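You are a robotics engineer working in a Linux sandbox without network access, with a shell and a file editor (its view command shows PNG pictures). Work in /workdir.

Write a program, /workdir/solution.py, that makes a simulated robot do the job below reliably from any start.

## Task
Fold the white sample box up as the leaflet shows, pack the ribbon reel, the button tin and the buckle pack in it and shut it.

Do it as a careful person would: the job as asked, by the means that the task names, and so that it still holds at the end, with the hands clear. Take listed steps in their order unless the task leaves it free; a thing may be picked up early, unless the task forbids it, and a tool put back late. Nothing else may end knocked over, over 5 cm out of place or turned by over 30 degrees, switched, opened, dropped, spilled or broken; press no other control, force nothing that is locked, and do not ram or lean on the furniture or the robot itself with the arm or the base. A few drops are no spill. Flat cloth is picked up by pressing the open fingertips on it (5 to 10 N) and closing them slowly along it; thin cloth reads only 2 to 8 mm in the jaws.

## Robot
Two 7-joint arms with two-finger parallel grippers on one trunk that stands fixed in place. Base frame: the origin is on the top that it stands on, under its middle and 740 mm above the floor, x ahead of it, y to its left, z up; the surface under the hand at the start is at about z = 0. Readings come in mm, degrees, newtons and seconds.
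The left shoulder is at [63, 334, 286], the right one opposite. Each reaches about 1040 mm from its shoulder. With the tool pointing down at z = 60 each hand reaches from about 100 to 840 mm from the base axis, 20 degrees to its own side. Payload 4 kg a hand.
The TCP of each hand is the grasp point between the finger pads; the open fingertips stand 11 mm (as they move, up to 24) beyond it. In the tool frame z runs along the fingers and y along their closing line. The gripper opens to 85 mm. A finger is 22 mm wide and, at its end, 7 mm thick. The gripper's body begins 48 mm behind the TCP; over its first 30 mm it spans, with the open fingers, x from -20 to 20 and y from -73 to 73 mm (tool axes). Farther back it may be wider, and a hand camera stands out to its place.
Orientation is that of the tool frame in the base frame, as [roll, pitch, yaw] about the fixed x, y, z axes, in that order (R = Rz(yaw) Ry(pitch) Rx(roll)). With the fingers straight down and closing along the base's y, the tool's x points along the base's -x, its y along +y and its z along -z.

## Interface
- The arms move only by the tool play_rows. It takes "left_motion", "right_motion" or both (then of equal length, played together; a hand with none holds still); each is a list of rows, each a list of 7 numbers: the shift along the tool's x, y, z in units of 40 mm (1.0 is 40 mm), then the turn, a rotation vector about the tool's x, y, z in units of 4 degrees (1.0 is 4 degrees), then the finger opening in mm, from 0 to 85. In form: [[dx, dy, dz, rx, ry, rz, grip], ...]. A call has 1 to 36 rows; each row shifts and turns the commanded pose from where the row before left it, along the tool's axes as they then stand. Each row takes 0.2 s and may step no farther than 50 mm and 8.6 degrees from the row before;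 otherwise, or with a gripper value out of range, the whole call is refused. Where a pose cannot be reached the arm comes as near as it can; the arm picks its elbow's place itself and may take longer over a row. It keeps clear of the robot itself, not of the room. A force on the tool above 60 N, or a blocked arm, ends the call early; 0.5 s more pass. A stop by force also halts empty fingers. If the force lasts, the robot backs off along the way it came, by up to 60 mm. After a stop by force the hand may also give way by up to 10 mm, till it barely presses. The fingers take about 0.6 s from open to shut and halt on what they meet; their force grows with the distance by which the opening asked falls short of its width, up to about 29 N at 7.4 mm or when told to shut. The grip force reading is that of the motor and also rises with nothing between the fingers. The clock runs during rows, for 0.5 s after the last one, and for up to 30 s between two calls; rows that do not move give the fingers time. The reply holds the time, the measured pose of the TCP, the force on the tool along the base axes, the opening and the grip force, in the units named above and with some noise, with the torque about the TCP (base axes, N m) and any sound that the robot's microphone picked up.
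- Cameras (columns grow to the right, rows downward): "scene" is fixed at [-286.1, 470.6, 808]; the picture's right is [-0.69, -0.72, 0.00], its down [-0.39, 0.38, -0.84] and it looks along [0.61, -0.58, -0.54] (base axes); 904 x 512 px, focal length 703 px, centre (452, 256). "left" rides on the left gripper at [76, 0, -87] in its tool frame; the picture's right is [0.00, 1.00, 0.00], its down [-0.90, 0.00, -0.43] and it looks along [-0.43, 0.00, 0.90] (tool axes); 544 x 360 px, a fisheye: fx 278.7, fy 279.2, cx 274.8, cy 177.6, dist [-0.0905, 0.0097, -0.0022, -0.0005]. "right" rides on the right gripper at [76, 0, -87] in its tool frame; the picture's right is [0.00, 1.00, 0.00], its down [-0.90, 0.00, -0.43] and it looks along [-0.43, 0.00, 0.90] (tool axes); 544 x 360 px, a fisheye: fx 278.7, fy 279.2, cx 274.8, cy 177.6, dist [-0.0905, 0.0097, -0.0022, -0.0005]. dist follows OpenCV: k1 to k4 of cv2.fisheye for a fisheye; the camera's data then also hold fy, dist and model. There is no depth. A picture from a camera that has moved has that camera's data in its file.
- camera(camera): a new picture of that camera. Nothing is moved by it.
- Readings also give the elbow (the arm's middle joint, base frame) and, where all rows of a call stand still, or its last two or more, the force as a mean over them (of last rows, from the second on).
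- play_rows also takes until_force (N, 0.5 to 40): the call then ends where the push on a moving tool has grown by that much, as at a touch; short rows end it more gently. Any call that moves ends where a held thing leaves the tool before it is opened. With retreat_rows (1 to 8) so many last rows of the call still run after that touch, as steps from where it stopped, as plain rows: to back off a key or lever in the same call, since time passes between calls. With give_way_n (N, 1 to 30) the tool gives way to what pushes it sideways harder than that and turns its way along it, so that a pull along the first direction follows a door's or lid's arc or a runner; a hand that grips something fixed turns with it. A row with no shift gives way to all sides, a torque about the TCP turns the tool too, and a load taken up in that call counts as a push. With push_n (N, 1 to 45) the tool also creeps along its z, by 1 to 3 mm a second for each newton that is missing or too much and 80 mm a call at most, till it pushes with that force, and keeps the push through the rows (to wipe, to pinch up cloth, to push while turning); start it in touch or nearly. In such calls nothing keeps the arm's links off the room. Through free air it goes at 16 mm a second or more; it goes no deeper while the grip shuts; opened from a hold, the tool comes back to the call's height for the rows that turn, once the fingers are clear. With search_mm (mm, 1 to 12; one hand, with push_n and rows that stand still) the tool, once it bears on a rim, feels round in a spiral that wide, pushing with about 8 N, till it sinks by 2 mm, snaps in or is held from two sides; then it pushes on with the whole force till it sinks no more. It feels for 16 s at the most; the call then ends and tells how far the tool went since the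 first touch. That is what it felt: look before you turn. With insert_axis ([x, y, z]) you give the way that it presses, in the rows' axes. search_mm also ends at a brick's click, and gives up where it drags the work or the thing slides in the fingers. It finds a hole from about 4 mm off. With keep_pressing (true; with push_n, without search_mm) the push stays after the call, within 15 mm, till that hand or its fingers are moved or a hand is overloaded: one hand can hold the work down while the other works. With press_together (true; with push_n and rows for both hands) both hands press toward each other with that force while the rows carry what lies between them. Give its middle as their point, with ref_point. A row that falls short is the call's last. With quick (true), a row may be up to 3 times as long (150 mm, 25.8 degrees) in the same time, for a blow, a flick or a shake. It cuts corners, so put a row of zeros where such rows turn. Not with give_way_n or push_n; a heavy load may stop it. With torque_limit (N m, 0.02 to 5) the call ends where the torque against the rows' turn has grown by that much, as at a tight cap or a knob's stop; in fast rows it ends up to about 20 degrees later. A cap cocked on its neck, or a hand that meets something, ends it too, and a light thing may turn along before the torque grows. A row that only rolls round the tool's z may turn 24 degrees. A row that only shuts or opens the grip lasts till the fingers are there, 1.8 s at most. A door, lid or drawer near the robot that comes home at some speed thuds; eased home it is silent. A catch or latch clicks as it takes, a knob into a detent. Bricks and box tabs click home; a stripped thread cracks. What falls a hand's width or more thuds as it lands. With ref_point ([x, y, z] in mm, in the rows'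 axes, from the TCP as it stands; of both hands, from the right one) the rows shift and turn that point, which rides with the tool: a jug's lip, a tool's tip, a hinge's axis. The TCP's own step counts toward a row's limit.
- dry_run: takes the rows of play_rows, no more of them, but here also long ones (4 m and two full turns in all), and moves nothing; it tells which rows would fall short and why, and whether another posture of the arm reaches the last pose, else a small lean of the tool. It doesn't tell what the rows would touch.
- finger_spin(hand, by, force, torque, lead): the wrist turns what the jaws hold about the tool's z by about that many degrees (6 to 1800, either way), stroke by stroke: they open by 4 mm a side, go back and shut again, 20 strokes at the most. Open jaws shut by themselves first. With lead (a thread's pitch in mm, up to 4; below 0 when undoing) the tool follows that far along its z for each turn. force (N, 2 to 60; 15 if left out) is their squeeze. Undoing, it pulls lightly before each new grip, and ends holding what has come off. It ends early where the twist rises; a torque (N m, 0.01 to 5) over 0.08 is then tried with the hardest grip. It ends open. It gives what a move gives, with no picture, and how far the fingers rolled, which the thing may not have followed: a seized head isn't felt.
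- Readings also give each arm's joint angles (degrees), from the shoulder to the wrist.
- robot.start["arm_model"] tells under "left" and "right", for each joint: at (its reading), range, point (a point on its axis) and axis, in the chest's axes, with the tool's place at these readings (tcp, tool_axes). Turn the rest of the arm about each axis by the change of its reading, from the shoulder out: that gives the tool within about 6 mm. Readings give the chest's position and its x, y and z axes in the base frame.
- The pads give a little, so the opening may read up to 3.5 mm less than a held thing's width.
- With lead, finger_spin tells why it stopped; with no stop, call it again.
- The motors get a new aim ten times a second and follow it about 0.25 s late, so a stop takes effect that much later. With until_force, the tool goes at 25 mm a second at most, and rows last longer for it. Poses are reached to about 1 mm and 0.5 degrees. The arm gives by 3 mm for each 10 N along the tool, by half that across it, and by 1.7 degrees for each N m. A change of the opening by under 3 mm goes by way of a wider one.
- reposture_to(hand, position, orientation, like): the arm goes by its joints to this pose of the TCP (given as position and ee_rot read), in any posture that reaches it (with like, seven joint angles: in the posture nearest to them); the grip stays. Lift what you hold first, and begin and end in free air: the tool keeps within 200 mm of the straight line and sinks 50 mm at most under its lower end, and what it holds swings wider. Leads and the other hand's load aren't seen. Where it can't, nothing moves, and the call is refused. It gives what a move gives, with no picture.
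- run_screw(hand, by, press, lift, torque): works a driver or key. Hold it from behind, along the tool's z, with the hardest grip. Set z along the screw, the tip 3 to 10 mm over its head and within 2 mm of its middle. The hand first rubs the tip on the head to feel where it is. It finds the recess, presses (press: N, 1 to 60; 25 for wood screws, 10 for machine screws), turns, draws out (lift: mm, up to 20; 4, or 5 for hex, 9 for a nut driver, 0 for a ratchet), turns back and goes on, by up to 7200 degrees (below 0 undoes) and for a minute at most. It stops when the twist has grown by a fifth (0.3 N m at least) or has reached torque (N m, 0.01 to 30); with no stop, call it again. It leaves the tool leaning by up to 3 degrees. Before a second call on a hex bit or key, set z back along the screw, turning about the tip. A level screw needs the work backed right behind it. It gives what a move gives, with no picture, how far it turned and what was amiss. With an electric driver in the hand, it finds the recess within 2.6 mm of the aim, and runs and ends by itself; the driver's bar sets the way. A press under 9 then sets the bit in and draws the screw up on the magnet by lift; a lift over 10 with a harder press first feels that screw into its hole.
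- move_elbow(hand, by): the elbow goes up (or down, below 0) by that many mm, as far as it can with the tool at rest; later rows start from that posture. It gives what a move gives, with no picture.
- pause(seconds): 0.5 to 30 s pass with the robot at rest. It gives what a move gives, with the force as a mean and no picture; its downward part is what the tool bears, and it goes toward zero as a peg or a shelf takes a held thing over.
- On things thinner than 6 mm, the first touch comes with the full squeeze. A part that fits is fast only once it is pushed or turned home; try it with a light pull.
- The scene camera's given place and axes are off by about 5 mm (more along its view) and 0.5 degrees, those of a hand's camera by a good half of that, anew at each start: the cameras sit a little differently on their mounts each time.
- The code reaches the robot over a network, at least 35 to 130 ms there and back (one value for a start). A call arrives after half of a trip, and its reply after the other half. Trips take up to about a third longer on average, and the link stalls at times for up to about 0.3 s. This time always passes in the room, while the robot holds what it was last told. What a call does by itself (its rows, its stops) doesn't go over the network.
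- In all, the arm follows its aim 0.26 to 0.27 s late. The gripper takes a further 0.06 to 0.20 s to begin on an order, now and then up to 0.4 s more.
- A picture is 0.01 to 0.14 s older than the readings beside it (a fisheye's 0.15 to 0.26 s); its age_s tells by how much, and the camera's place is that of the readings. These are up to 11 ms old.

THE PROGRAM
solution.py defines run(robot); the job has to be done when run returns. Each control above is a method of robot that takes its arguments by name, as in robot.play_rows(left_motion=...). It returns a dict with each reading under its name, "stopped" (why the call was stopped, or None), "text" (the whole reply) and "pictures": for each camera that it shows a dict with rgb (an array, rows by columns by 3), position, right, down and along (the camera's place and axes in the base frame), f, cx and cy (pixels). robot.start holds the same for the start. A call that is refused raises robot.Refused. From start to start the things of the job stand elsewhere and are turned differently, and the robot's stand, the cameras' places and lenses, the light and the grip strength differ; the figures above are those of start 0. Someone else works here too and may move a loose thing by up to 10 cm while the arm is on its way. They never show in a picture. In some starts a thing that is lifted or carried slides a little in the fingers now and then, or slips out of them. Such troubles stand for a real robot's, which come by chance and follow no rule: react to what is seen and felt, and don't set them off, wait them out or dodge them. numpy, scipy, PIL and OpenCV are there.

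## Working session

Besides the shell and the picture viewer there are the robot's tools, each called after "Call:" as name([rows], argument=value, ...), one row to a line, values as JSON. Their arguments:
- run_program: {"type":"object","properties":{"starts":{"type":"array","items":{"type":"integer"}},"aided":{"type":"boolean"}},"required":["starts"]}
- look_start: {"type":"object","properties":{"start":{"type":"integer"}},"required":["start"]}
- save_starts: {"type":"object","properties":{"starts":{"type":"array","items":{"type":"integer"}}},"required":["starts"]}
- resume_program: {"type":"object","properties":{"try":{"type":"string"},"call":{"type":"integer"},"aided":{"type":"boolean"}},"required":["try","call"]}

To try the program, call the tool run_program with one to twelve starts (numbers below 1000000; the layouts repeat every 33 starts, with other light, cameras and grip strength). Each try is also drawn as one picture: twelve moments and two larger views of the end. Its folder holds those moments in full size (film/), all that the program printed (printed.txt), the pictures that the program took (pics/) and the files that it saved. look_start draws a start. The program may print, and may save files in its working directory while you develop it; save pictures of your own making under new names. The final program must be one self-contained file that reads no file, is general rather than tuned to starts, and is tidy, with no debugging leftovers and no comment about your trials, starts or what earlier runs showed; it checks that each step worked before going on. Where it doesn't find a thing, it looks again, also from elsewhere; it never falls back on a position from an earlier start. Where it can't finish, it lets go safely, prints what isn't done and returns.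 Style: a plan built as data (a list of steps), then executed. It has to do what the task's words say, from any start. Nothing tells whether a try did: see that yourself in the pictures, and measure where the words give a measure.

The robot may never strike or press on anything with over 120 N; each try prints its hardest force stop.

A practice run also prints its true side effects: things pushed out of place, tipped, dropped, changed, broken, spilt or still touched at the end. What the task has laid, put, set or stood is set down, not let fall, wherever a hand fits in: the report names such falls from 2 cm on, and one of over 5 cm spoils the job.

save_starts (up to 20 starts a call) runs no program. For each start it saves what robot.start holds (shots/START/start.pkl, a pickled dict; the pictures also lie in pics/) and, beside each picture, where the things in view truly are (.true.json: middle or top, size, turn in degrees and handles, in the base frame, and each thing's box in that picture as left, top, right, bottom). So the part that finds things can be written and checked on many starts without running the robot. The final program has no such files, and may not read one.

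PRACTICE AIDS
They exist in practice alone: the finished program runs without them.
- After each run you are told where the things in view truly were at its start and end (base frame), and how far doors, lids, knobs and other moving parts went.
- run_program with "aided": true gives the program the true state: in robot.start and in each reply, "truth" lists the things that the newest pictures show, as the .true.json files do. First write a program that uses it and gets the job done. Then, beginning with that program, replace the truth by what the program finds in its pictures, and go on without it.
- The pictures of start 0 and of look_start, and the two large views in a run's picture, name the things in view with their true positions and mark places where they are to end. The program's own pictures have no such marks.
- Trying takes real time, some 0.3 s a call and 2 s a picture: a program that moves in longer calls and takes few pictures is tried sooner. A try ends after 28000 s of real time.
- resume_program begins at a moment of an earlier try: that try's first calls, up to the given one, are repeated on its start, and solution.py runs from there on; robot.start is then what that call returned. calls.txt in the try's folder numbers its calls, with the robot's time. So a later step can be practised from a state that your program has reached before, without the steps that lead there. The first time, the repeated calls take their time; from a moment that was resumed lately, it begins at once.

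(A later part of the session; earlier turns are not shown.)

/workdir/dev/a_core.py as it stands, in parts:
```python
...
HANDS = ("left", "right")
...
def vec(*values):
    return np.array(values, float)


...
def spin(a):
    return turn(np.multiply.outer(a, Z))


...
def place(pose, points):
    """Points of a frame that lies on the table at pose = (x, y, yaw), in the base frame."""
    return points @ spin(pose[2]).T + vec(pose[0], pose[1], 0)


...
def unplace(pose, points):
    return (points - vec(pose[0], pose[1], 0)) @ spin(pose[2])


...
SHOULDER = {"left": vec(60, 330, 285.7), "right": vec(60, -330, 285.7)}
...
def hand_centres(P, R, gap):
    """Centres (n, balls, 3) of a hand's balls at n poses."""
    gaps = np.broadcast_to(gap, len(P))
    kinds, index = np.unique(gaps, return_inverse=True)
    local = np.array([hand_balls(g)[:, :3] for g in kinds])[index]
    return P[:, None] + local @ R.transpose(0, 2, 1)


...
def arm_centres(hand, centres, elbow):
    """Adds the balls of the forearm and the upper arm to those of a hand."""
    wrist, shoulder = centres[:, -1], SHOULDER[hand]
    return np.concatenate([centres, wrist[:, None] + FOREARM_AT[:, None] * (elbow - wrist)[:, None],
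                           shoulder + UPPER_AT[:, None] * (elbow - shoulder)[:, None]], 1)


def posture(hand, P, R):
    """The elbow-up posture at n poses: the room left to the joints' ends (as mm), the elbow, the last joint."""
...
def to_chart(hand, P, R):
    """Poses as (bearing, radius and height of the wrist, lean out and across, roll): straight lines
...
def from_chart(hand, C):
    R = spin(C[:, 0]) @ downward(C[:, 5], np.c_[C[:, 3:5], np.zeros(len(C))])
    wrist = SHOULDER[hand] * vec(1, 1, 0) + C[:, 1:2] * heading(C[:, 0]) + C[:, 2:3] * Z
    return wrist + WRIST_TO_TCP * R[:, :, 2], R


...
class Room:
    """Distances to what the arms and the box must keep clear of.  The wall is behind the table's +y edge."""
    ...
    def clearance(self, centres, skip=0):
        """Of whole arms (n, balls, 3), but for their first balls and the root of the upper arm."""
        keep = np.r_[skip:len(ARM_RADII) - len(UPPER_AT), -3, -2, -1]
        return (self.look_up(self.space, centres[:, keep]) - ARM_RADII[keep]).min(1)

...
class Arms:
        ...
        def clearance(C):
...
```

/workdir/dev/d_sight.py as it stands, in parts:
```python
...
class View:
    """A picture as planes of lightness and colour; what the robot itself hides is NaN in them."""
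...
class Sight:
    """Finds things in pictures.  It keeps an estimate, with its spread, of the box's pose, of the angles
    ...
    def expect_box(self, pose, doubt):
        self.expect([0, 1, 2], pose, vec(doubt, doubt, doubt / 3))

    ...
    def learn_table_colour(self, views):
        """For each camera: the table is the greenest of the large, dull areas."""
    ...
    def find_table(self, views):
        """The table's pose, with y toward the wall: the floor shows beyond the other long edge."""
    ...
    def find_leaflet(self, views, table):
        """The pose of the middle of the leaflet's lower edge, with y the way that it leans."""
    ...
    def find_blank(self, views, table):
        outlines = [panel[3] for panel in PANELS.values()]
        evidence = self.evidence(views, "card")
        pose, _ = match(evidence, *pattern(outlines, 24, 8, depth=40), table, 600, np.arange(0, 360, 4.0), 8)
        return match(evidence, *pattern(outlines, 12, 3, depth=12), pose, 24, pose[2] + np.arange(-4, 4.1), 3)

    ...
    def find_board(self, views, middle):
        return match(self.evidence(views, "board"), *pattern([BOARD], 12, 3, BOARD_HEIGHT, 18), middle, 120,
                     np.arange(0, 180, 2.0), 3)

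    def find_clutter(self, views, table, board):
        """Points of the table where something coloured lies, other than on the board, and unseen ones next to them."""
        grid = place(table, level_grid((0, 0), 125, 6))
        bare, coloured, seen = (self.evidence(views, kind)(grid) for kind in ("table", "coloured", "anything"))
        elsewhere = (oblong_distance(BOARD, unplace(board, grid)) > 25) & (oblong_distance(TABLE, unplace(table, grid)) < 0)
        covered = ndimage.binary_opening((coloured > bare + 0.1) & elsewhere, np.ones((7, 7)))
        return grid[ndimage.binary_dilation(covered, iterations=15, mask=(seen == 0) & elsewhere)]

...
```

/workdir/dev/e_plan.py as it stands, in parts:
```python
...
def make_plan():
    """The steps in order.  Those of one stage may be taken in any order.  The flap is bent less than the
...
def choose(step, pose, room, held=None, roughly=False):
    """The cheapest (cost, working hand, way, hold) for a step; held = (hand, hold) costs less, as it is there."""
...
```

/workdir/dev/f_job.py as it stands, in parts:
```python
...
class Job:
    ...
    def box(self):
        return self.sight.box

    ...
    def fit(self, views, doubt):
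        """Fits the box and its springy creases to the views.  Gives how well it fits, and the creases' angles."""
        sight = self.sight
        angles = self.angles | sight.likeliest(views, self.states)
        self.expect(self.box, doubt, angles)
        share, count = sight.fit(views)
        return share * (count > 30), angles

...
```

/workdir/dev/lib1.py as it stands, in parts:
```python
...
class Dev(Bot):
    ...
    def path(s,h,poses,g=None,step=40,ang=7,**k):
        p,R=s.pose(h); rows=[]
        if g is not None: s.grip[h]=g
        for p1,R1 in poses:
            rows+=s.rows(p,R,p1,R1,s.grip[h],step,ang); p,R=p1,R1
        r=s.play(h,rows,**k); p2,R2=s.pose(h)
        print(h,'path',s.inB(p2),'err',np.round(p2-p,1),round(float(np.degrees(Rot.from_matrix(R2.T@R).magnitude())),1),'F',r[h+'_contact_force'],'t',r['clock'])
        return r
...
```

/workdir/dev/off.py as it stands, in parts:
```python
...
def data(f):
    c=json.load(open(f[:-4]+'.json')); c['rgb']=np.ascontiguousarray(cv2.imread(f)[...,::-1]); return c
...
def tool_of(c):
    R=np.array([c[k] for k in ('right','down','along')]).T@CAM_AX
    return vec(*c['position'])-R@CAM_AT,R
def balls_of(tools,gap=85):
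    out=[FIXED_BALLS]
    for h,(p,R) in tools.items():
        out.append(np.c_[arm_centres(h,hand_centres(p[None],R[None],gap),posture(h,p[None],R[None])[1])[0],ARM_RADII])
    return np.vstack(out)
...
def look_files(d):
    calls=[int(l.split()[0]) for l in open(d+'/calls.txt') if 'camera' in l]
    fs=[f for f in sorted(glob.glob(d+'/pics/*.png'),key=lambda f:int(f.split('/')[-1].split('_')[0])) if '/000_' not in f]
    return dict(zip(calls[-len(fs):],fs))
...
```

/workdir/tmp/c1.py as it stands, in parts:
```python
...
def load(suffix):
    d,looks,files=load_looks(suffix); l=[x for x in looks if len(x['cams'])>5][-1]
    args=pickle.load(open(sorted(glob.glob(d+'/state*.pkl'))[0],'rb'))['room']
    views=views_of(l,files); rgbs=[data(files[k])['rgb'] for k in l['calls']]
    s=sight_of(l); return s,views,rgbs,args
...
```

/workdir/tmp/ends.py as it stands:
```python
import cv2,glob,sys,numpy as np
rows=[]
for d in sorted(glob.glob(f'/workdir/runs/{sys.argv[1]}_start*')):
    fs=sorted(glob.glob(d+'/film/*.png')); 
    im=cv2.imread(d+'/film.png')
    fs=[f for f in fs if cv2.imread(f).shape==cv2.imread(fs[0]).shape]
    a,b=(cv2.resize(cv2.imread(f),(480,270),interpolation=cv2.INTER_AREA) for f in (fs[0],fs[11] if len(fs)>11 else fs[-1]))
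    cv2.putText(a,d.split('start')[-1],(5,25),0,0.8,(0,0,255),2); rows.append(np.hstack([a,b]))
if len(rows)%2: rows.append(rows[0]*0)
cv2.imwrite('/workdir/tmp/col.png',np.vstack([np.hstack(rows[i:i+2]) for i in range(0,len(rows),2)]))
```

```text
truly, at the end (base frame, mm): white sample box right lid wing middle [357.0, 132.0, 29.0], turned to 96.6 degrees (shut 90.0, open 0.0); white sample box right side middle [364.0, 127.0, 27.0], turned to 89.6 degrees (shut 90.0, open 0.0); white sample box lid middle [267.0, 134.0, 49.0], turned to 94.4 degrees (shut 90.0, open 0.0); white sample box back wall middle [267.0, 215.0, 27.0], turned to 87.9 degrees (shut 90.0, open 0.0); white sample box wall top middle [267.0, 44.0, 52.0], turned to 92.6 degrees (shut 90.0, open 0.0); white sample box lid flap middle [267.0, 52.0, 25.0], turned to 85.3 degrees (shut 90.0, open 0.0); white sample box inner wall middle [267.0, 48.0, 27.0], turned to 86.6 degrees (shut 90.0, open 0.0); white sample box front wall middle [267.0, 41.0, 27.0], turned to 89.5 degrees (shut 90.0, open 0.0); white sample box left side middle [171.0, 128.0, 27.0], turned to 90.3 degrees (shut 90.0, open 0.0)
truly, parts that move: white sample box right front ear turns from 90 (shut) to 0 (open) degrees: -0 at the start, -75.6 to 146.5 on the way, 89.6 at the end; white sample box right side turns from 90 (shut) to 0 (open) degrees: 0 at the start, 0 to 160.1 on the way, 89.6 at the end; white sample box inner wall turns from 90 (shut) to 0 (open) degrees: -0 at the start, -0 to 109.2 on the way, 86.6 at the end; white sample box right back ear turns from 90 (shut) to 0 (open) degrees: 0 at the start, -75.6 to 154.6 on the way, 89.5 at the end; white sample box back wall turns from 90 (shut) to 0 (open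) degrees: -0 at the start, -1.1 to 90.5 on the way, 87.9 at the end; white sample box front wall turns from 90 (shut) to 0 (open) degrees: -0 at the start, -0 to 90.9 on the way, 89.5 at the end; white sample box wall top turns from 90 (shut) to 0 (open) degrees: -0 at the start, -0 to 97.6 on the way, 92.6 at the end; white sample box left side turns from 90 (shut) to 0 (open) degrees: 0 at the start, 0 to 160 on the way, 90.3 at the end
The box is folded, packed and shut.

start 229: the program ran to its end; ended at 1092 s after 429 calls; force stops 0; side effects: none; picture: runs/102_start229/film.png
truly, at the start (base frame, mm): white sample box middle [111.0, 131.0, 2.0], turned 128.0 degrees; ribbon reel middle [461.0, 431.0, 19.0], turned 110.0 degrees; white sample box inside top [110.0, 130.0, 3.0], turned 128.0 degrees; button tin middle [381.0, 402.0, 18.0], turned 110.0 degrees; buckle pack middle [289.0, 368.0, 18.0], turned 110.0 degrees; sample box leaflet middle [339.0, -110.0, 133.0], turned -130.0 degrees; white sample box left front ear middle [275.0, 105.0, 2.0], turned to -0.0 degrees (shut 90.0, open 0.0); trimmings board middle [372.0, 399.0, 5.0], turned 110.0 degrees; white sample box left side middle [187.0, 35.0, 2.0], turned to 0.0 degrees (shut 90.0, open 0.0); white sample box wall top middle [222.0, 219.0, 2.0], turned to -0.0 degrees (shut 90.0, open 0.0); white sample box front wall middle [199.0, 201.0, 2.0], turned to -0.0 degrees (shut 90.0, open 0.0); white sample box inner wall middle [244.0, 236.0, 2.0], turned to -0.0 degrees (shut 90.0, open 0.0); white sample box left back ear middle [99.0, -34.0, 2.0], turned to 0.0 degrees (shut 90.0, open 0.0); teal t-shirt middle [659.0, 195.0, 36.0]; sample basket middle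 [651.0, 198.0, 30.0], turned -135.0 degrees; white sample box back wall middle [23.0, 61.0, 2.0], turned to -0.0 degrees (shut 90.0, open 0.0)
truly, at the end (base frame, mm): white sample box middle [-301.0, -370.0, 2.0], turned 4.0 degrees; white sample box inside top [-301.0, -369.0, 3.0], turned 4.0 degrees; buckle pack middle [289.0, 368.0, 18.0], turned 110.0 degrees; white sample box lid flap middle [-324.0, -50.0, 2.0], turned to 0.1 degrees (shut 90.0, open 0.0); white sample box left lid wing middle [-429.0, -157.0, 2.0], turned to 0.1 degrees (shut 90.0, open 0.0); white sample box lid middle [-317.0, -152.0, 2.0], turned to -0.0 degrees (shut 90.0, open 0.0); white sample box right back ear middle [-239.0, -280.0, 28.0], turned to 84.8 degrees (shut 90.0, open 0.0); white sample box right lid wing middle [-206.0, -140.0, 2.0], turned to 0.3 degrees (shut 90.0, open 0.0); white sample box right side middle [-204.0, -363.0, 27.0], turned to 89.0 degrees (shut 90.0, open 0.0); white sample box back wall middle [-309.0, -259.0, 2.0], turned to 0.0 degrees (shut 90.0, open 0.0); white sample box left back ear middle [-376.0, -290.0, 28.0], turned to 85.4 degrees (shut 90.0, open 0.0)
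truly, parts that move: white sample box left front ear turns from 90 (shut) to 0 (open) degrees: -0 at the start, -73.1 to 0.4 on the way, -39 at the end; white sample box left side turns from 90 (shut) to 0 (open) degrees: 0 at the start, 0 to 159.3 on the way, 87.5 at the end; white sample box wall top turns from 90 (shut) to 0 (open) degrees: -0 at the start, -0 to -0 on the way, -0 at the end; white sample box front wall turns from 90 (shut) to 0 (open) degrees: -0 at the start, -0 to 0.4 on the way, 0.2 at the end; white sample box inner wall turns from 90 (shut) to 0 (open) degrees: -0 at the start, -0 to -0 on the way, -0 at the end; white sample box left back ear turns from 90 (shut) to 0 (open) degrees: 0 at the start, -73.1 to 151.4 on the way, 85.4 at the end; white sample box back wall turns from 90 (shut) to 0 (open) degrees: -0 at the start, -0.6 to 0.4 on the way, 0 at the end; white sample box right side turns from 90 (shut) to 0 (open) degrees: 0 at the start, 0 to 159.8 on the way, 89 at the end
Stopped: there is no free path for the right hand.  Not done: tuck in: left front ear, curl: front, lock: front, fold: left wing, fold: right wing, fold: flap, swing up: back, stand up: back, pack: ribbon reel, pack: button tin, pack: buckle pack, shut: lid.

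start 230: the program ran to its end; ended at 858 s after 578 calls; force stops 0; side effects: none; picture: runs/102_start230/film.png
truly, at the start (base frame, mm): white sample box middle [577.0, -276.0, 2.0], turned 34.0 degrees; ribbon reel middle [806.0, -451.0, 19.0], turned 130.0 degrees; white sample box inside top [576.0, -274.0, 3.0], turned 34.0 degrees; button tin middle [741.0, -506.0, 18.0], turned 130.0 degrees; buckle pack middle [666.0, -569.0, 18.0], turned 130.0 degrees; white sample box lid flap middle [399.0, -7.0, 2.0], turned to 0.0 degrees (shut 90.0, open 0.0); white sample box lid middle [456.0, -93.0, 2.0], turned to -0.0 degrees (shut 90.0, open 0.0); sample box leaflet middle [315.0, -514.0, 133.0], turned 146.0 degrees; white sample box left lid wing middle [360.0, -152.0, 2.0], turned to 0.0 degrees (shut 90.0, open 0.0); white sample box right lid wing middle [547.0, -28.0, 2.0], turned to 0.0 degrees (shut 90.0, open 0.0); white sample box back wall middle [515.0, -182.0, 2.0], turned to -0.0 degrees (shut 90.0, open 0.0); white sample box left back ear middle [413.0, -250.0, 2.0], turned to 0.0 degrees (shut 90.0, open 0.0); white sample box left front ear middle [537.0, -437.0, 2.0], turned to -0.0 degrees (shut 90.0, open 0.0); white sample box right back ear middle [617.0, -115.0, 2.0], turned to 0.0 degrees (shut 90.0, open 0.0); white sample box left side middle [475.0, -343.0, 2.0], turned to 0.0 degrees (shut 90.0, open 0.0); white sample box wall top middle [655.0, -393.0, 2.0], turned to -0.0 degrees (shut 90.0, open 0.0)
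truly, at the end (base frame, mm): white sample box back wall middle [482.0, -217.0, 27.0], turned to 87.7 degrees (shut 90.0, open 0.0); white sample box lid middle [427.0, -159.0, 49.0], turned to 94.6 degrees (shut 90.0, open 0.0); white sample box left back ear middle [528.0, -168.0, 27.0], turned to 89.5 degrees (shut 90.0, open 0.0); white sample box left lid wing middle [490.0, -95.0, 29.0], turned to 98.0 degrees (shut 90.0, open 0.0); white sample box right side middle [351.0, -220.0, 27.0], turned to 90.0 degrees (shut 90.0, open 0.0); white sample box left side middle [492.0, -87.0, 27.0], turned to 90.1 degrees (shut 90.0, open 0.0); white sample box wall top middle [364.0, -93.0, 53.0], turned to 89.1 degrees (shut 90.0, open 0.0); white sample box lid flap middle [370.0, -99.0, 25.0], turned to 85.1 degrees (shut 90.0, open 0.0); white sample box inner wall middle [367.0, -95.0, 28.0], turned to 90.1 degrees (shut 90.0, open 0.0); white sample box front wall middle [362.0, -90.0, 27.0], turned to 89.4 degrees (shut 90.0, open 0.0); sample box leaflet middle [315.0, -514.0, 133.0], turned 146.0 degrees
truly, parts that move: white sample box lid flap turns from 90 (shut) to 0 (open) degrees: 0 at the start, 0 to 117.7 on the way, 85.1 at the end; white sample box lid turns from 90 (shut) to 0 (open) degrees: -0 at the start, -0.5 to 94.6 on the way, 94.6 at the end; white sample box left lid wing turns from 90 (shut) to 0 (open) degrees: 0 at the start, 0 to 169.2 on the way, 98 at the end; white sample box right lid wing turns from 90 (shut) to 0 (open) degrees: 0 at the start, 0 to 165.3 on the way, 96.3 at the end; white sample box back wall turns from 90 (shut) to 0 (open) degrees: -0 at the start, -0.5 to 90.5 on the way, 87.7 at the end; white sample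 box left back ear turns from 90 (shut) to 0 (open) degrees: 0 at the start, -73.7 to 155.5 on the way, 89.5 at the end; white sample box left front ear turns from 90 (shut) to 0 (open) degrees: -0 at the start, -73.8 to 144.6 on the way, 89.6 at the end; white sample box right back ear turns from 90 (shut) to 0 (open) degrees: 0 at the start, -75.4 to 150.1 on the way, 89.5 at the end
The box is folded, packed and shut.

start 231: the program ran to its end; ended at 964 s after 634 calls; force stops 0; side effects: none; picture: runs/102_start231/film.png
truly, at the start (base frame, mm): white sample box middle [462.0, -267.0, 2.0], turned 12.0 degrees; ribbon reel middle [793.0, -621.0, 19.0], turned 44.0 degrees; white sample box inside top [461.0, -265.0, 3.0], turned 12.0 degrees; button tin middle [735.0, -559.0, 18.0], turned 44.0 degrees; buckle pack middle [667.0, -488.0, 18.0], turned 44.0 degrees; sample box leaflet middle [281.0, -534.0, 133.0], turned 152.0 degrees; white sample box inner wall middle [497.0, -433.0, 2.0], turned to -0.0 degrees (shut 90.0, open 0.0); white sample box wall top middle [491.0, -405.0, 2.0], turned to -0.0 degrees (shut 90.0, open 0.0); white sample box right lid wing middle [525.0, -26.0, 2.0], turned to 0.0 degrees (shut 90.0, open 0.0); white sample box front wall middle [485.0, -377.0, 2.0], turned to -0.0 degrees (shut 90.0, open 0.0); white sample box right back ear middle [558.0, -132.0, 2.0], turned to 0.0 degrees (shut 90.0, open 0.0); white sample box left front ear middle [366.0, -402.0, 2.0], turned to -0.0 degrees (shut 90.0, open 0.0); white sample box lid middle [416.0, -52.0, 2.0], turned to -0.0 degrees (shut 90.0, open 0.0); white sample box back wall middle [438.0, -157.0, 2.0], turned to -0.0 degrees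 (shut 90.0, open 0.0); trimmings board middle [728.0, -552.0, 5.0], turned 44.0 degrees; white sample box right side middle [581.0, -241.0, 2.0], turned to 0.0 degrees (shut 90.0, open 0.0)
truly, at the end (base frame, mm): white sample box right lid wing middle [533.0, -150.0, 29.0], turned to 97.7 degrees (shut 90.0, open 0.0); white sample box right side middle [541.0, -147.0, 27.0], turned to 89.9 degrees (shut 90.0, open 0.0); white sample box back wall middle [412.0, -165.0, 27.0], turned to 87.7 degrees (shut 90.0, open 0.0); white sample box lid middle [474.0, -217.0, 49.0], turned to 94.6 degrees (shut 90.0, open 0.0); white sample box wall top middle [543.0, -275.0, 53.0], turned to 86.5 degrees (shut 90.0, open 0.0); white sample box front wall middle [546.0, -277.0, 27.0], turned to 89.4 degrees (shut 90.0, open 0.0); white sample box inner wall middle [540.0, -273.0, 28.0], turned to 92.7 degrees (shut 90.0, open 0.0); white sample box lid flap middle [537.0, -270.0, 25.0], turned to 85.1 degrees (shut 90.0, open 0.0); white sample box left side middle [417.0, -296.0, 27.0], turned to 89.9 degrees (shut 90.0, open 0.0)
truly, parts that move: white sample box inner wall turns from 90 (shut) to 0 (open) degrees: -0 at the start, -0 to 109.2 on the way, 92.7 at the end; white sample box wall top turns from 90 (shut) to 0 (open) degrees: -0 at the start, -0 to 97.5 on the way, 86.5 at the end; white sample box right lid wing turns from 90 (shut) to 0 (open) degrees: 0 at the start, 0 to 167.9 on the way, 97.7 at the end; white sample box front wall turns from 90 (shut) to 0 (open) degrees: -0 at the start, -0 to 90.8 on the way, 89.4 at the end; white sample box right back ear turns from 90 (shut) to 0 (open) degrees: 0 at the start, -72.2 to 152.8 on the way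, 89.5 at the end; white sample box left front ear turns from 90 (shut) to 0 (open) degrees: -0 at the start, -75.2 to 144.9 on the way, 87.5 at the end; white sample box lid turns from 90 (shut) to 0 (open) degrees: -0 at the start, -1.8 to 94.6 on the way, 94.6 at the end; white sample box back wall turns from 90 (shut) to 0 (open) degrees: -0 at the start, -0.2 to 90.5 on the way, 87.7 at the end
The box is folded, packed and shut.

start 233: the program ran to its end; ended at 850 s after 573 calls; force stops 0; side effects: none; picture: runs/102_start233/film.png
truly, at the start (base frame, mm): white sample box middle [184.0, 99.0, 2.0], turned -10.0 degrees; ribbon reel middle [252.0, -173.0, 19.0], turned 81.0 degrees; white sample box inside top [184.0, 101.0, 3.0], turned -10.0 degrees; button tin middle [168.0, -160.0, 18.0], turned 81.0 degrees; buckle pack middle [72.0, -145.0, 18.0], turned 81.0 degrees; white sample box right back ear middle [324.0, 189.0, 2.0], turned to 0.0 degrees (shut 90.0, open 0.0); white sample box right side middle [305.0, 78.0, 2.0], turned to 0.0 degrees (shut 90.0, open 0.0); white sample box right front ear middle [285.0, -32.0, 2.0], turned to -0.0 degrees (shut 90.0, open 0.0); white sample box right lid wing middle [333.0, 299.0, 2.0], turned to 0.0 degrees (shut 90.0, open 0.0); trimmings board middle [159.0, -158.0, 5.0], turned 81.0 degrees; white sample box back wall middle [203.0, 210.0, 2.0], turned to -0.0 degrees (shut 90.0, open 0.0); white sample box lid middle [222.0, 315.0, 2.0], turned to 0.0 degrees (shut 90.0, open 0.0)
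truly, at the end (base frame, mm): white sample box middle [226.0, 72.0, 2.0], turned -15.0 degrees; white sample box wall top middle [204.0, -8.0, 52.0], turned to 91.3 degrees (shut 90.0, open 0.0); white sample box front wall middle [203.0, -11.0, 27.0], turned to 89.4 degrees (shut 90.0, open 0.0); white sample box inner wall middle [205.0, -4.0, 27.0], turned to 87.9 degrees (shut 90.0, open 0.0); white sample box right lid wing middle [313.0, 53.0, 30.0], turned to 99.1 degrees (shut 90.0, open 0.0); white sample box lid flap middle [206.0, 0.0, 25.0], turned to 85.1 degrees (shut 90.0, open 0.0); white sample box right side middle [319.0, 47.0, 27.0], turned to 90.1 degrees (shut 90.0, open 0.0); white sample box lid middle [228.0, 79.0, 49.0], turned to 94.6 degrees (shut 90.0, open 0.0); white sample box back wall middle [250.0, 157.0, 27.0], turned to 87.7 degrees (shut 90.0, open 0.0); trimmings board middle [159.0, -158.0, 5.0], turned 81.0 degrees; white sample box left side middle [134.0, 98.0, 27.0], turned to 90.1 degrees (shut 90.0, open 0.0)
truly, parts that move: white sample box right back ear turns from 90 (shut) to 0 (open) degrees: 0 at the start, -75.2 to 155.6 on the way, 89.5 at the end; white sample box right side turns from 90 (shut) to 0 (open) degrees: 0 at the start, 0 to 160 on the way, 90.1 at the end; white sample box right front ear turns from 90 (shut) to 0 (open) degrees: -0 at the start, -75.2 to 148 on the way, 89.6 at the end; white sample box right lid wing turns from 90 (shut) to 0 (open) degrees: 0 at the start, 0 to 170.8 on the way, 99.1 at the end; white sample box back wall turns from 90 (shut) to 0 (open) degrees: -0 at the start, -0.5 to 90.6 on the way, 87.7 at the end; white sample box lid turns from 90 (shut) to 0 (open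) degrees: 0 at the start, -1.6 to 94.6 on the way, 94.6 at the end; white sample box inner wall turns from 90 (shut) to 0 (open) degrees: -0 at the start, -1.6 to 108.6 on the way, 87.9 at the end; white sample box wall top turns from 90 (shut) to 0 (open) degrees: -0 at the start, -0 to 97 on the way, 91.3 at the end
The box is folded, packed and shut.

start 234: the program ran to its end; ended at 821 s after 591 calls; force stops 0; side effects: none; picture: runs/102_start234/film.png
truly, at the start (base frame, mm): white sample box middle [295.0, 423.0, 2.0], turned 140.0 degrees; ribbon reel middle [529.0, 639.0, 19.0], turned -120.0 degrees; white sample box inside top [294.0, 422.0, 3.0], turned 140.0 degrees; button tin middle [602.0, 596.0, 18.0], turned -120.0 degrees; buckle pack middle [687.0, 546.0, 18.0], turned -120.0 degrees; white sample box left front ear middle [461.0, 430.0, 2.0], turned to -0.0 degrees (shut 90.0, open 0.0); white sample box inner wall middle [404.0, 552.0, 2.0], turned to -0.0 degrees (shut 90.0, open 0.0); white sample box wall top middle [386.0, 531.0, 2.0], turned to -0.0 degrees (shut 90.0, open 0.0); white sample box front wall middle [368.0, 509.0, 2.0], turned to -0.0 degrees (shut 90.0, open 0.0); trimmings board middle [611.0, 591.0, 5.0], turned -120.0 degrees; white sample box left side middle [388.0, 344.0, 2.0], turned to 0.0 degrees (shut 90.0, open 0.0); sample box leaflet middle [533.0, 175.0, 133.0], turned -138.0 degrees; white sample box right front ear middle [274.0, 588.0, 2.0], turned to -0.0 degrees (shut 90.0, open 0.0); white sample box right side middle [202.0, 502.0, 2.0], turned to 0.0 degrees (shut 90.0, open 0.0); white sample box left back ear middle [316.0, 259.0, 2.0], turned to 0.0 degrees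 (shut 90.0, open 0.0); white sample box left lid wing middle [237.0, 181.0, 2.0], turned to 0.0 degrees (shut 90.0, open 0.0)
truly, at the end (base frame, mm): white sample box middle [274.0, 286.0, 2.0], turned -25.0 degrees; white sample box wall top middle [238.0, 211.0, 52.0], turned to 93.0 degrees (shut 90.0, open 0.0); white sample box right side middle [361.0, 245.0, 27.0], turned to 89.7 degrees (shut 90.0, open 0.0); white sample box right lid wing middle [356.0, 252.0, 29.0], turned to 97.8 degrees (shut 90.0, open 0.0); white sample box front wall middle [237.0, 208.0, 27.0], turned to 89.5 degrees (shut 90.0, open 0.0); white sample box inner wall middle [240.0, 214.0, 27.0], turned to 86.2 degrees (shut 90.0, open 0.0); sample box leaflet middle [533.0, 175.0, 133.0], turned -138.0 degrees; white sample box lid middle [277.0, 293.0, 49.0], turned to 94.6 degrees (shut 90.0, open 0.0); white sample box lid flap middle [242.0, 218.0, 25.0], turned to 85.1 degrees (shut 90.0, open 0.0); white sample box back wall middle [311.0, 366.0, 27.0], turned to 87.7 degrees (shut 90.0, open 0.0); white sample box left lid wing middle [195.0, 329.0, 29.0], turned to 98.6 degrees (shut 90.0, open 0.0); white sample box left side middle [186.0, 328.0, 27.0], turned to 89.8 degrees (shut 90.0, open 0.0)
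truly, parts that move: white sample box left front ear turns from 90 (shut) to 0 (open) degrees: -0 at the start, -63.9 to 141.1 on the way, 89.6 at the end; white sample box inner wall turns from 90 (shut) to 0 (open) degrees: -0 at the start, -1.6 to 109.9 on the way, 86.2 at the end; white sample box wall top turns from 90 (shut) to 0 (open) degrees: -0 at the start, -0 to 97.8 on the way, 93 at the end; white sample box front wall turns from 90 (shut) to 0 (open) degrees: -0 at the start, -0.1 to 92.1 on the way, 89.5 at the end; white sample box left side turns from 90 (shut) to 0 (open) degrees: 0 at the start, 0 to 156.6 on the way, 89.8 at the end; white sample box right front ear turns from 90 (shut) to 0 (open) degrees: -0 at the start, -69.9 to 142.7 on the way, 89.6 at the end; white sample box right side turns from 90 (shut) to 0 (open) degrees: 0 at the start, 0 to 158.3 on the way, 89.7 at the end; white sample box left back ear turns from 90 (shut) to 0 (open) degrees: 0 at the start, -63.8 to 151 on the way, 89.5 at the end
The box is folded, packed and shut.
```

```bash
cd /workdir; python3 tmp/ends.py 102; python3 - <<'E'
import cv2
im=cv2.imread('/workdir/tmp/col.png'); cv2.imwrite('/workdir/tmp/col.png',cv2.resize(im,None,fx=0.8,fy=0.8,interpolation=cv2.INTER_AREA))
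E
awk '{printf "%s:%d:%s ", $1,$2,substr($4,1,2)} END{print ""}' runs/102_start229/calls.txt | tail -c 2200
```

```text
4:pl 232:359:pl 233:362:pa 234:364:pl 235:365:ca 236:365:ca 237:365:ca 238:366:pl 239:367:pl 240:371:pl 241:374:pl 242:377:pl 243:379:pl 244:381:pl 245:382:ca 246:382:ca 247:382:ca 248:385:pl 249:386:pl 250:387:pl 251:389:pl 252:390:pl 253:391:pl 254:392:pl 255:396:pl 256:399:pl 257:402:pl 258:402:ca 259:402:ca 260:403:ca 261:404:dr 262:405:pl 263:409:pl 264:413:pa 265:415:pl 266:415:ca 267:415:ca 268:415:ca 269:424:pl 270:424:pl 271:427:pl 272:430:pl 273:431:mo 274:432:pl 275:433:ca 276:433:ca 277:433:ca 278:434:pl 279:435:pl 280:438:pl 281:439:pl 282:442:pl 283:445:pl 284:447:pl 285:448:pl 286:449:pl 287:450:ca 288:450:ca 289:450:ca 290:454:pl 291:457:pl 292:458:pl 293:458:ca 294:458:ca 295:458:ca 296:461:pl 297:462:pl 298:463:pl 299:464:pl 300:465:pl 301:466:pl 302:467:pl 303:498:pl 304:499:pl 305:517:pl 306:518:mo 307:536:pl 308:554:pl 309:555:pl 310:556:pl 311:558:pl 312:558:ca 313:561:pl 314:561:ca 315:562:ca 316:567:pl 317:570:pl 318:572:pl 319:573:mo 320:574:ca 321:574:ca 322:574:ca 323:577:pl 324:577:pl 325:578:pl 326:579:pl 327:581:pl 328:582:pl 329:583:pl 330:584:pl 331:615:pl 332:616:pl 333:637:pl 334:656:pl 335:675:pl 336:676:pl 337:677:pl 338:680:pl 339:683:pl 340:684:mo 341:686:pl 342:686:ca 343:687:pl 344:688:ca 345:688:ca 346:693:pl 347:694:pl 348:695:ca 349:695:ca 350:695:ca 351:698:pl 352:699:pl 353:699:pl 354:700:pl 355:702:pl 356:703:pl 357:704:pl 358:705:pl 359:736:pl 360:737:pl 361:758:pl 362:775:pl 363:791:pl 364:792:pl 365:793:pl 366:795:pl 367:797:mo 368:797:ca 369:798:pl 370:799:ca 371:799:ca 372:803:pl 373:806:pl 374:807:mo 375:810:pl 376:812:mo 377:812:ca 378:812:ca 379:812:ca 380:815:pl 381:816:pl 382:818:pl 383:819:pl 384:820:pl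 385:851:pl 386:852:pl 387:871:pl 388:888:pl 389:906:pl 390:907:pl 391:907:pl 392:911:pl 393:914:pl 394:915:mo 395:917:pl 396:919:mo 397:919:ca 398:921:pl 399:921:ca 400:922:ca 401:930:pl 402:931:ca 403:931:ca 404:931:ca 405:934:pl 406:935:pl 407:937:pl 408:938:pl 409:939:pl 410:940:pl 411:971:pl 412:972:pl 413:999:pl 414:1024:pl 415:1039:pl 416:1040:pl 417:1041:pl 418:1043:pl 419:1043:ca 420:1044:pl 421:1044:ca 422:1045:ca 423:1063:pl 424:1077:pl 425:1088:pl 426:1088:pl 427:1089:pl 428:1090:pl 429:1092:pl 
```

View /workdir/tmp/col.png

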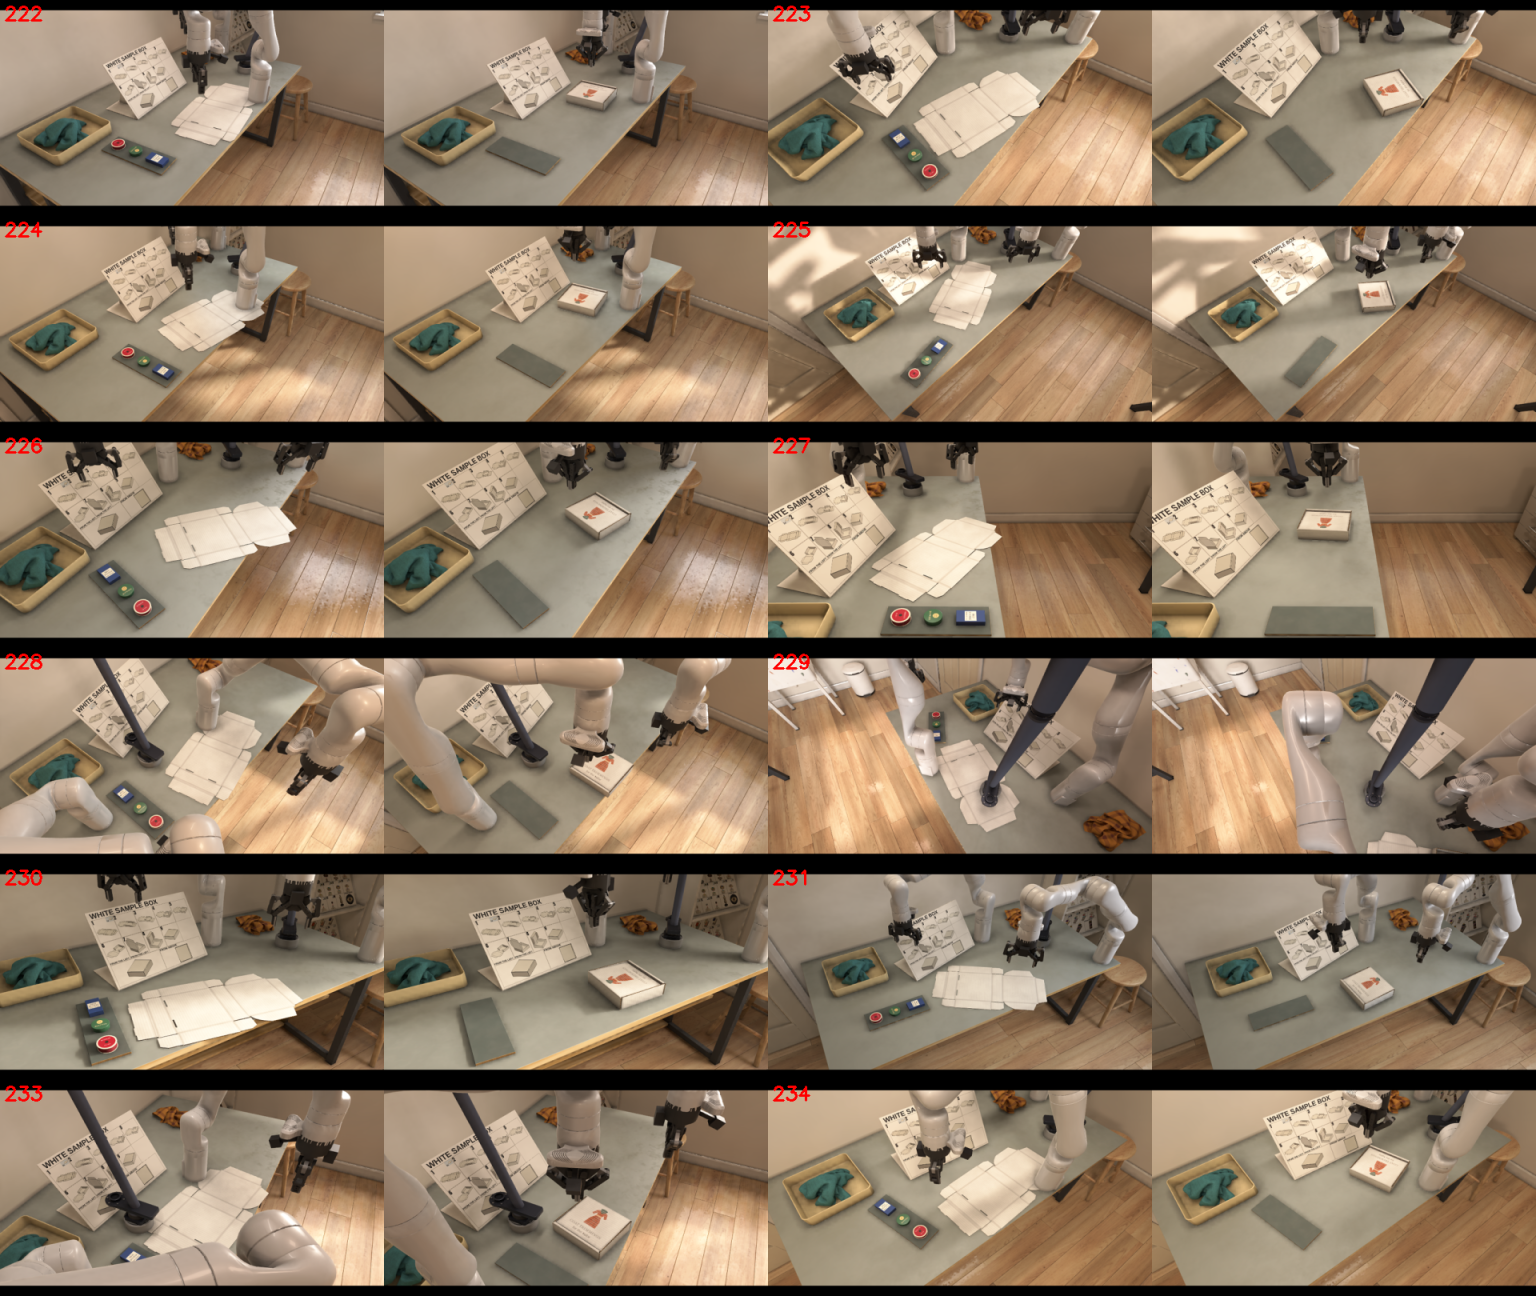

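View /workdir/runs/102_start229/film.png

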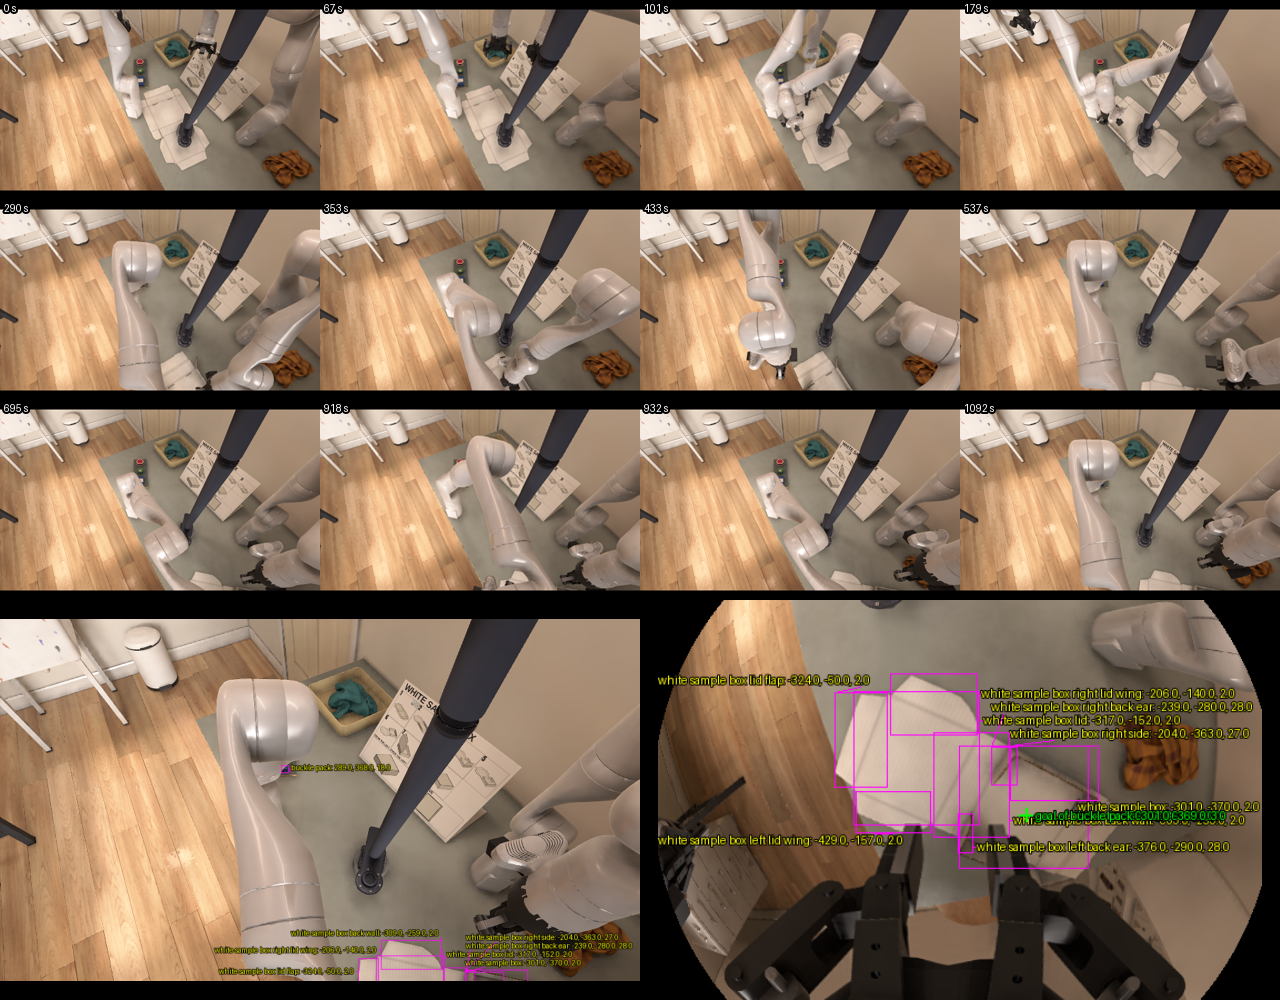

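```bash
cd /workdir; cat > tmp/r229.py <<'E'
import sys; sys.path.insert(0,'/workdir/dev')
from off import *
d='/workdir/runs/102_start229'; files=look_files(d); ks=sorted(files)
cs=[(files[k][:-4].split('_')[-1],data(files[k])) for k in ks[:7]]
tools={'left':tool_of(cs[0][1]),'right':tool_of(cs[3][1])}; V=[]
for h,c in cs:
    if h in HANDS: tools[h]=tool_of(c)
    V.append(View(h,c,balls_of(tools)))
s=Sight(); s.learn_table_colour(V); table,_=s.find_table(V); b,_=s.find_blank(V,table); s.expect_box(b,10); s.fit(V); leaf,ls=s.find_leaflet(V,table)
board,_=s.find_board(V,vec(372,399,0)); args=(table,leaf,board,s.find_clutter(V,table,board)); room=Room(*args); pickle.dump(args,open('tmp/room229.pkl','wb'))
print(table,leaf,ls,'shoulder to wall',[400-unplace(table,SHOULDER[h])[1] for h in HANDS])
plan=make_plan(); box=vec(-301,-370,4)
st=[x for x in plan if x.name=='left front ear'][0]
c,hand,way,hold=choose(st,box,room); print(c,hand,to_chart(hand,place(box,way.P),spin(box[2])@way.R)[[0,-1]])
for k in ks:
    if k>230 and 'right' in files[k]: print(k,to_chart('right',*(x[None] for x in tool_of(json.load(open(files[k][:-4]+'.json')))))[0].round(),end='; ')
for hand in HANDS:
    out=[]
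    for a in range(-170,171,10):
        C=np.array(list(product([a],(222,240,300,380),(420,480,600,750),(-10,0,10,20),[0],range(-135,136,45))),float); P,R=from_chart(hand,C); j,e,_=posture(hand,P,R)
        m=np.minimum(room.clearance(arm_centres(hand,hand_centres(P,R,0),e)),np.where(j>0,999,-999)); out.append(f"{a}:{m.max():.0f}")
    print('\n',hand,*out)
E
python3 tmp/r229.py
```

```text
[162.  -52.  225.5] [268. -52. 230.] 1.0347705448511988 shoulder to wall [np.float64(740.4988847762697), np.float64(277.89877033836785)]
4.026934678898662 right [[-165.3  522.5  395.5   -0.    -0.    79.3]
 [-158.9  444.7  400.5   -0.    -0.    72.9]]
236 [ 135.  370.  328.  -12.   -6. -104.]; 246 [  90.  297.  693.   -0.   -0. -103.]; 259 [165. 330. 485.  -0.   0. -31.]; 267 [163. 422. 400.   0.  -0. -28.]; 276 [158. 577. 474.  10.  23.  67.]; 288 [161. 298. 392.  10. -23. -66.]; 294 [159. 300. 694.   0.  -0. -66.]; 314 [ 160.  298.  608.   -0.    0. -135.]; 321 [ 160.  298.  608.   -0.    0. -135.]; 344 [ 160.  297.  610.   -0.    0. -135.]; 349 [ 160.  297.  610.   -0.    0. -135.]; 370 [ 160.  299.  608.   -0.    0. -135.]; 378 [ 160.  299.  609.   -0.    0. -135.]; 399 [ 160.  298.  700.   -0.    0. -135.]; 403 [ 160.  298.  700.   -0.    0. -135.]; 421 [ 160.  298.  700.   -0.    0. -135.]; 
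 left -170:-999 -160:142 -150:141 -140:114 -130:98 -120:97 -110:104 -100:111 -90:139 -80:141 -70:141 -60:141 -50:141 -40:141 -30:141 -20:141 -10:141 0:141 10:141 20:141 30:141 40:142 50:142 60:142 70:142 80:142 90:142 100:142 110:142 120:142 130:142 140:142 150:142 160:142 170:-999

 right -170:-999 -160:142 -150:141 -140:141 -130:141 -120:141 -110:141 -100:107 -90:77 -80:52 -70:33 -60:19 -50:12 -40:12 -30:18 -20:31 -10:50 0:75 10:104 20:137 30:141 40:141 50:141 60:141 70:141 80:141 90:139 100:111 110:104 120:97 130:98 140:114 150:141 160:142 170:-999
```

```bash
cd /workdir; ls; ls dev; cmp solution.py tmp/final_101.py && echo same; wc -l dev/*.py solution.py
```

```text
dev
dev_bak_0055
dev_bak_0810
dev_bak_1400
dev_bak_1630
dev_bak_1710
dev_bak_1830
dev_bak_1950
dev_bak_2100
dev_bak_2310
dev_bak_2355
dev_old
pics
runs
shots
solution.py
start0
tmp
a_core.py
arms.pkl
b_ways.py
c_job.py
d_sight.py
e1.py
e2.py
e3.py
e4.py
e_plan.py
ed.py
f_job.py
kin.py
last.sh
layouts.py
lg.sh
lib0.py
lib1.py
mk.sh
off.py
seg.sh
stages.py
states.py
u_curl.py
u_drag.py
u_lock.py
u_up.py
u_wings.py
vis.py
x1.py
x2.py
x3.py
x4.py
x5.py
x6.py
x7.py
x8.py
y1.py
y2.py
y3.py
y4.py
y5.py
y6.py
y7.py
y8.py
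y9.py
z_dev.py
same
   580 dev/a_core.py
   236 dev/b_ways.py
   141 dev/c_job.py
   388 dev/d_sight.py
    26 dev/e1.py
    26 dev/e2.py
    29 dev/e3.py
    12 dev/e4.py
   258 dev/e_plan.py
    11 dev/ed.py
   666 dev/f_job.py
    38 dev/kin.py
    11 dev/layouts.py
    40 dev/lib0.py
    66 dev/lib1.py
    69 dev/off.py
    23 dev/stages.py
     9 dev/states.py
    17 dev/u_curl.py
    24 dev/u_drag.py
     1 dev/u_lock.py
    14 dev/u_up.py
     1 dev/u_wings.py
    17 dev/vis.py
    81 dev/x1.py
    13 dev/x2.py
    25 dev/x3.py
    89 dev/x4.py
   105 dev/x5.py
    82 dev/x6.py
    20 dev/x7.py
    17 dev/x8.py
     9 dev/y1.py
    22 dev/y2.py
    25 dev/y3.py
    30 dev/y4.py
    24 dev/y5.py
    31 dev/y6.py
    42 dev/y7.py
    27 dev/y8.py
    26 dev/y9.py
   157 dev/z_dev.py
  2128 solution.py
  5656 total
```

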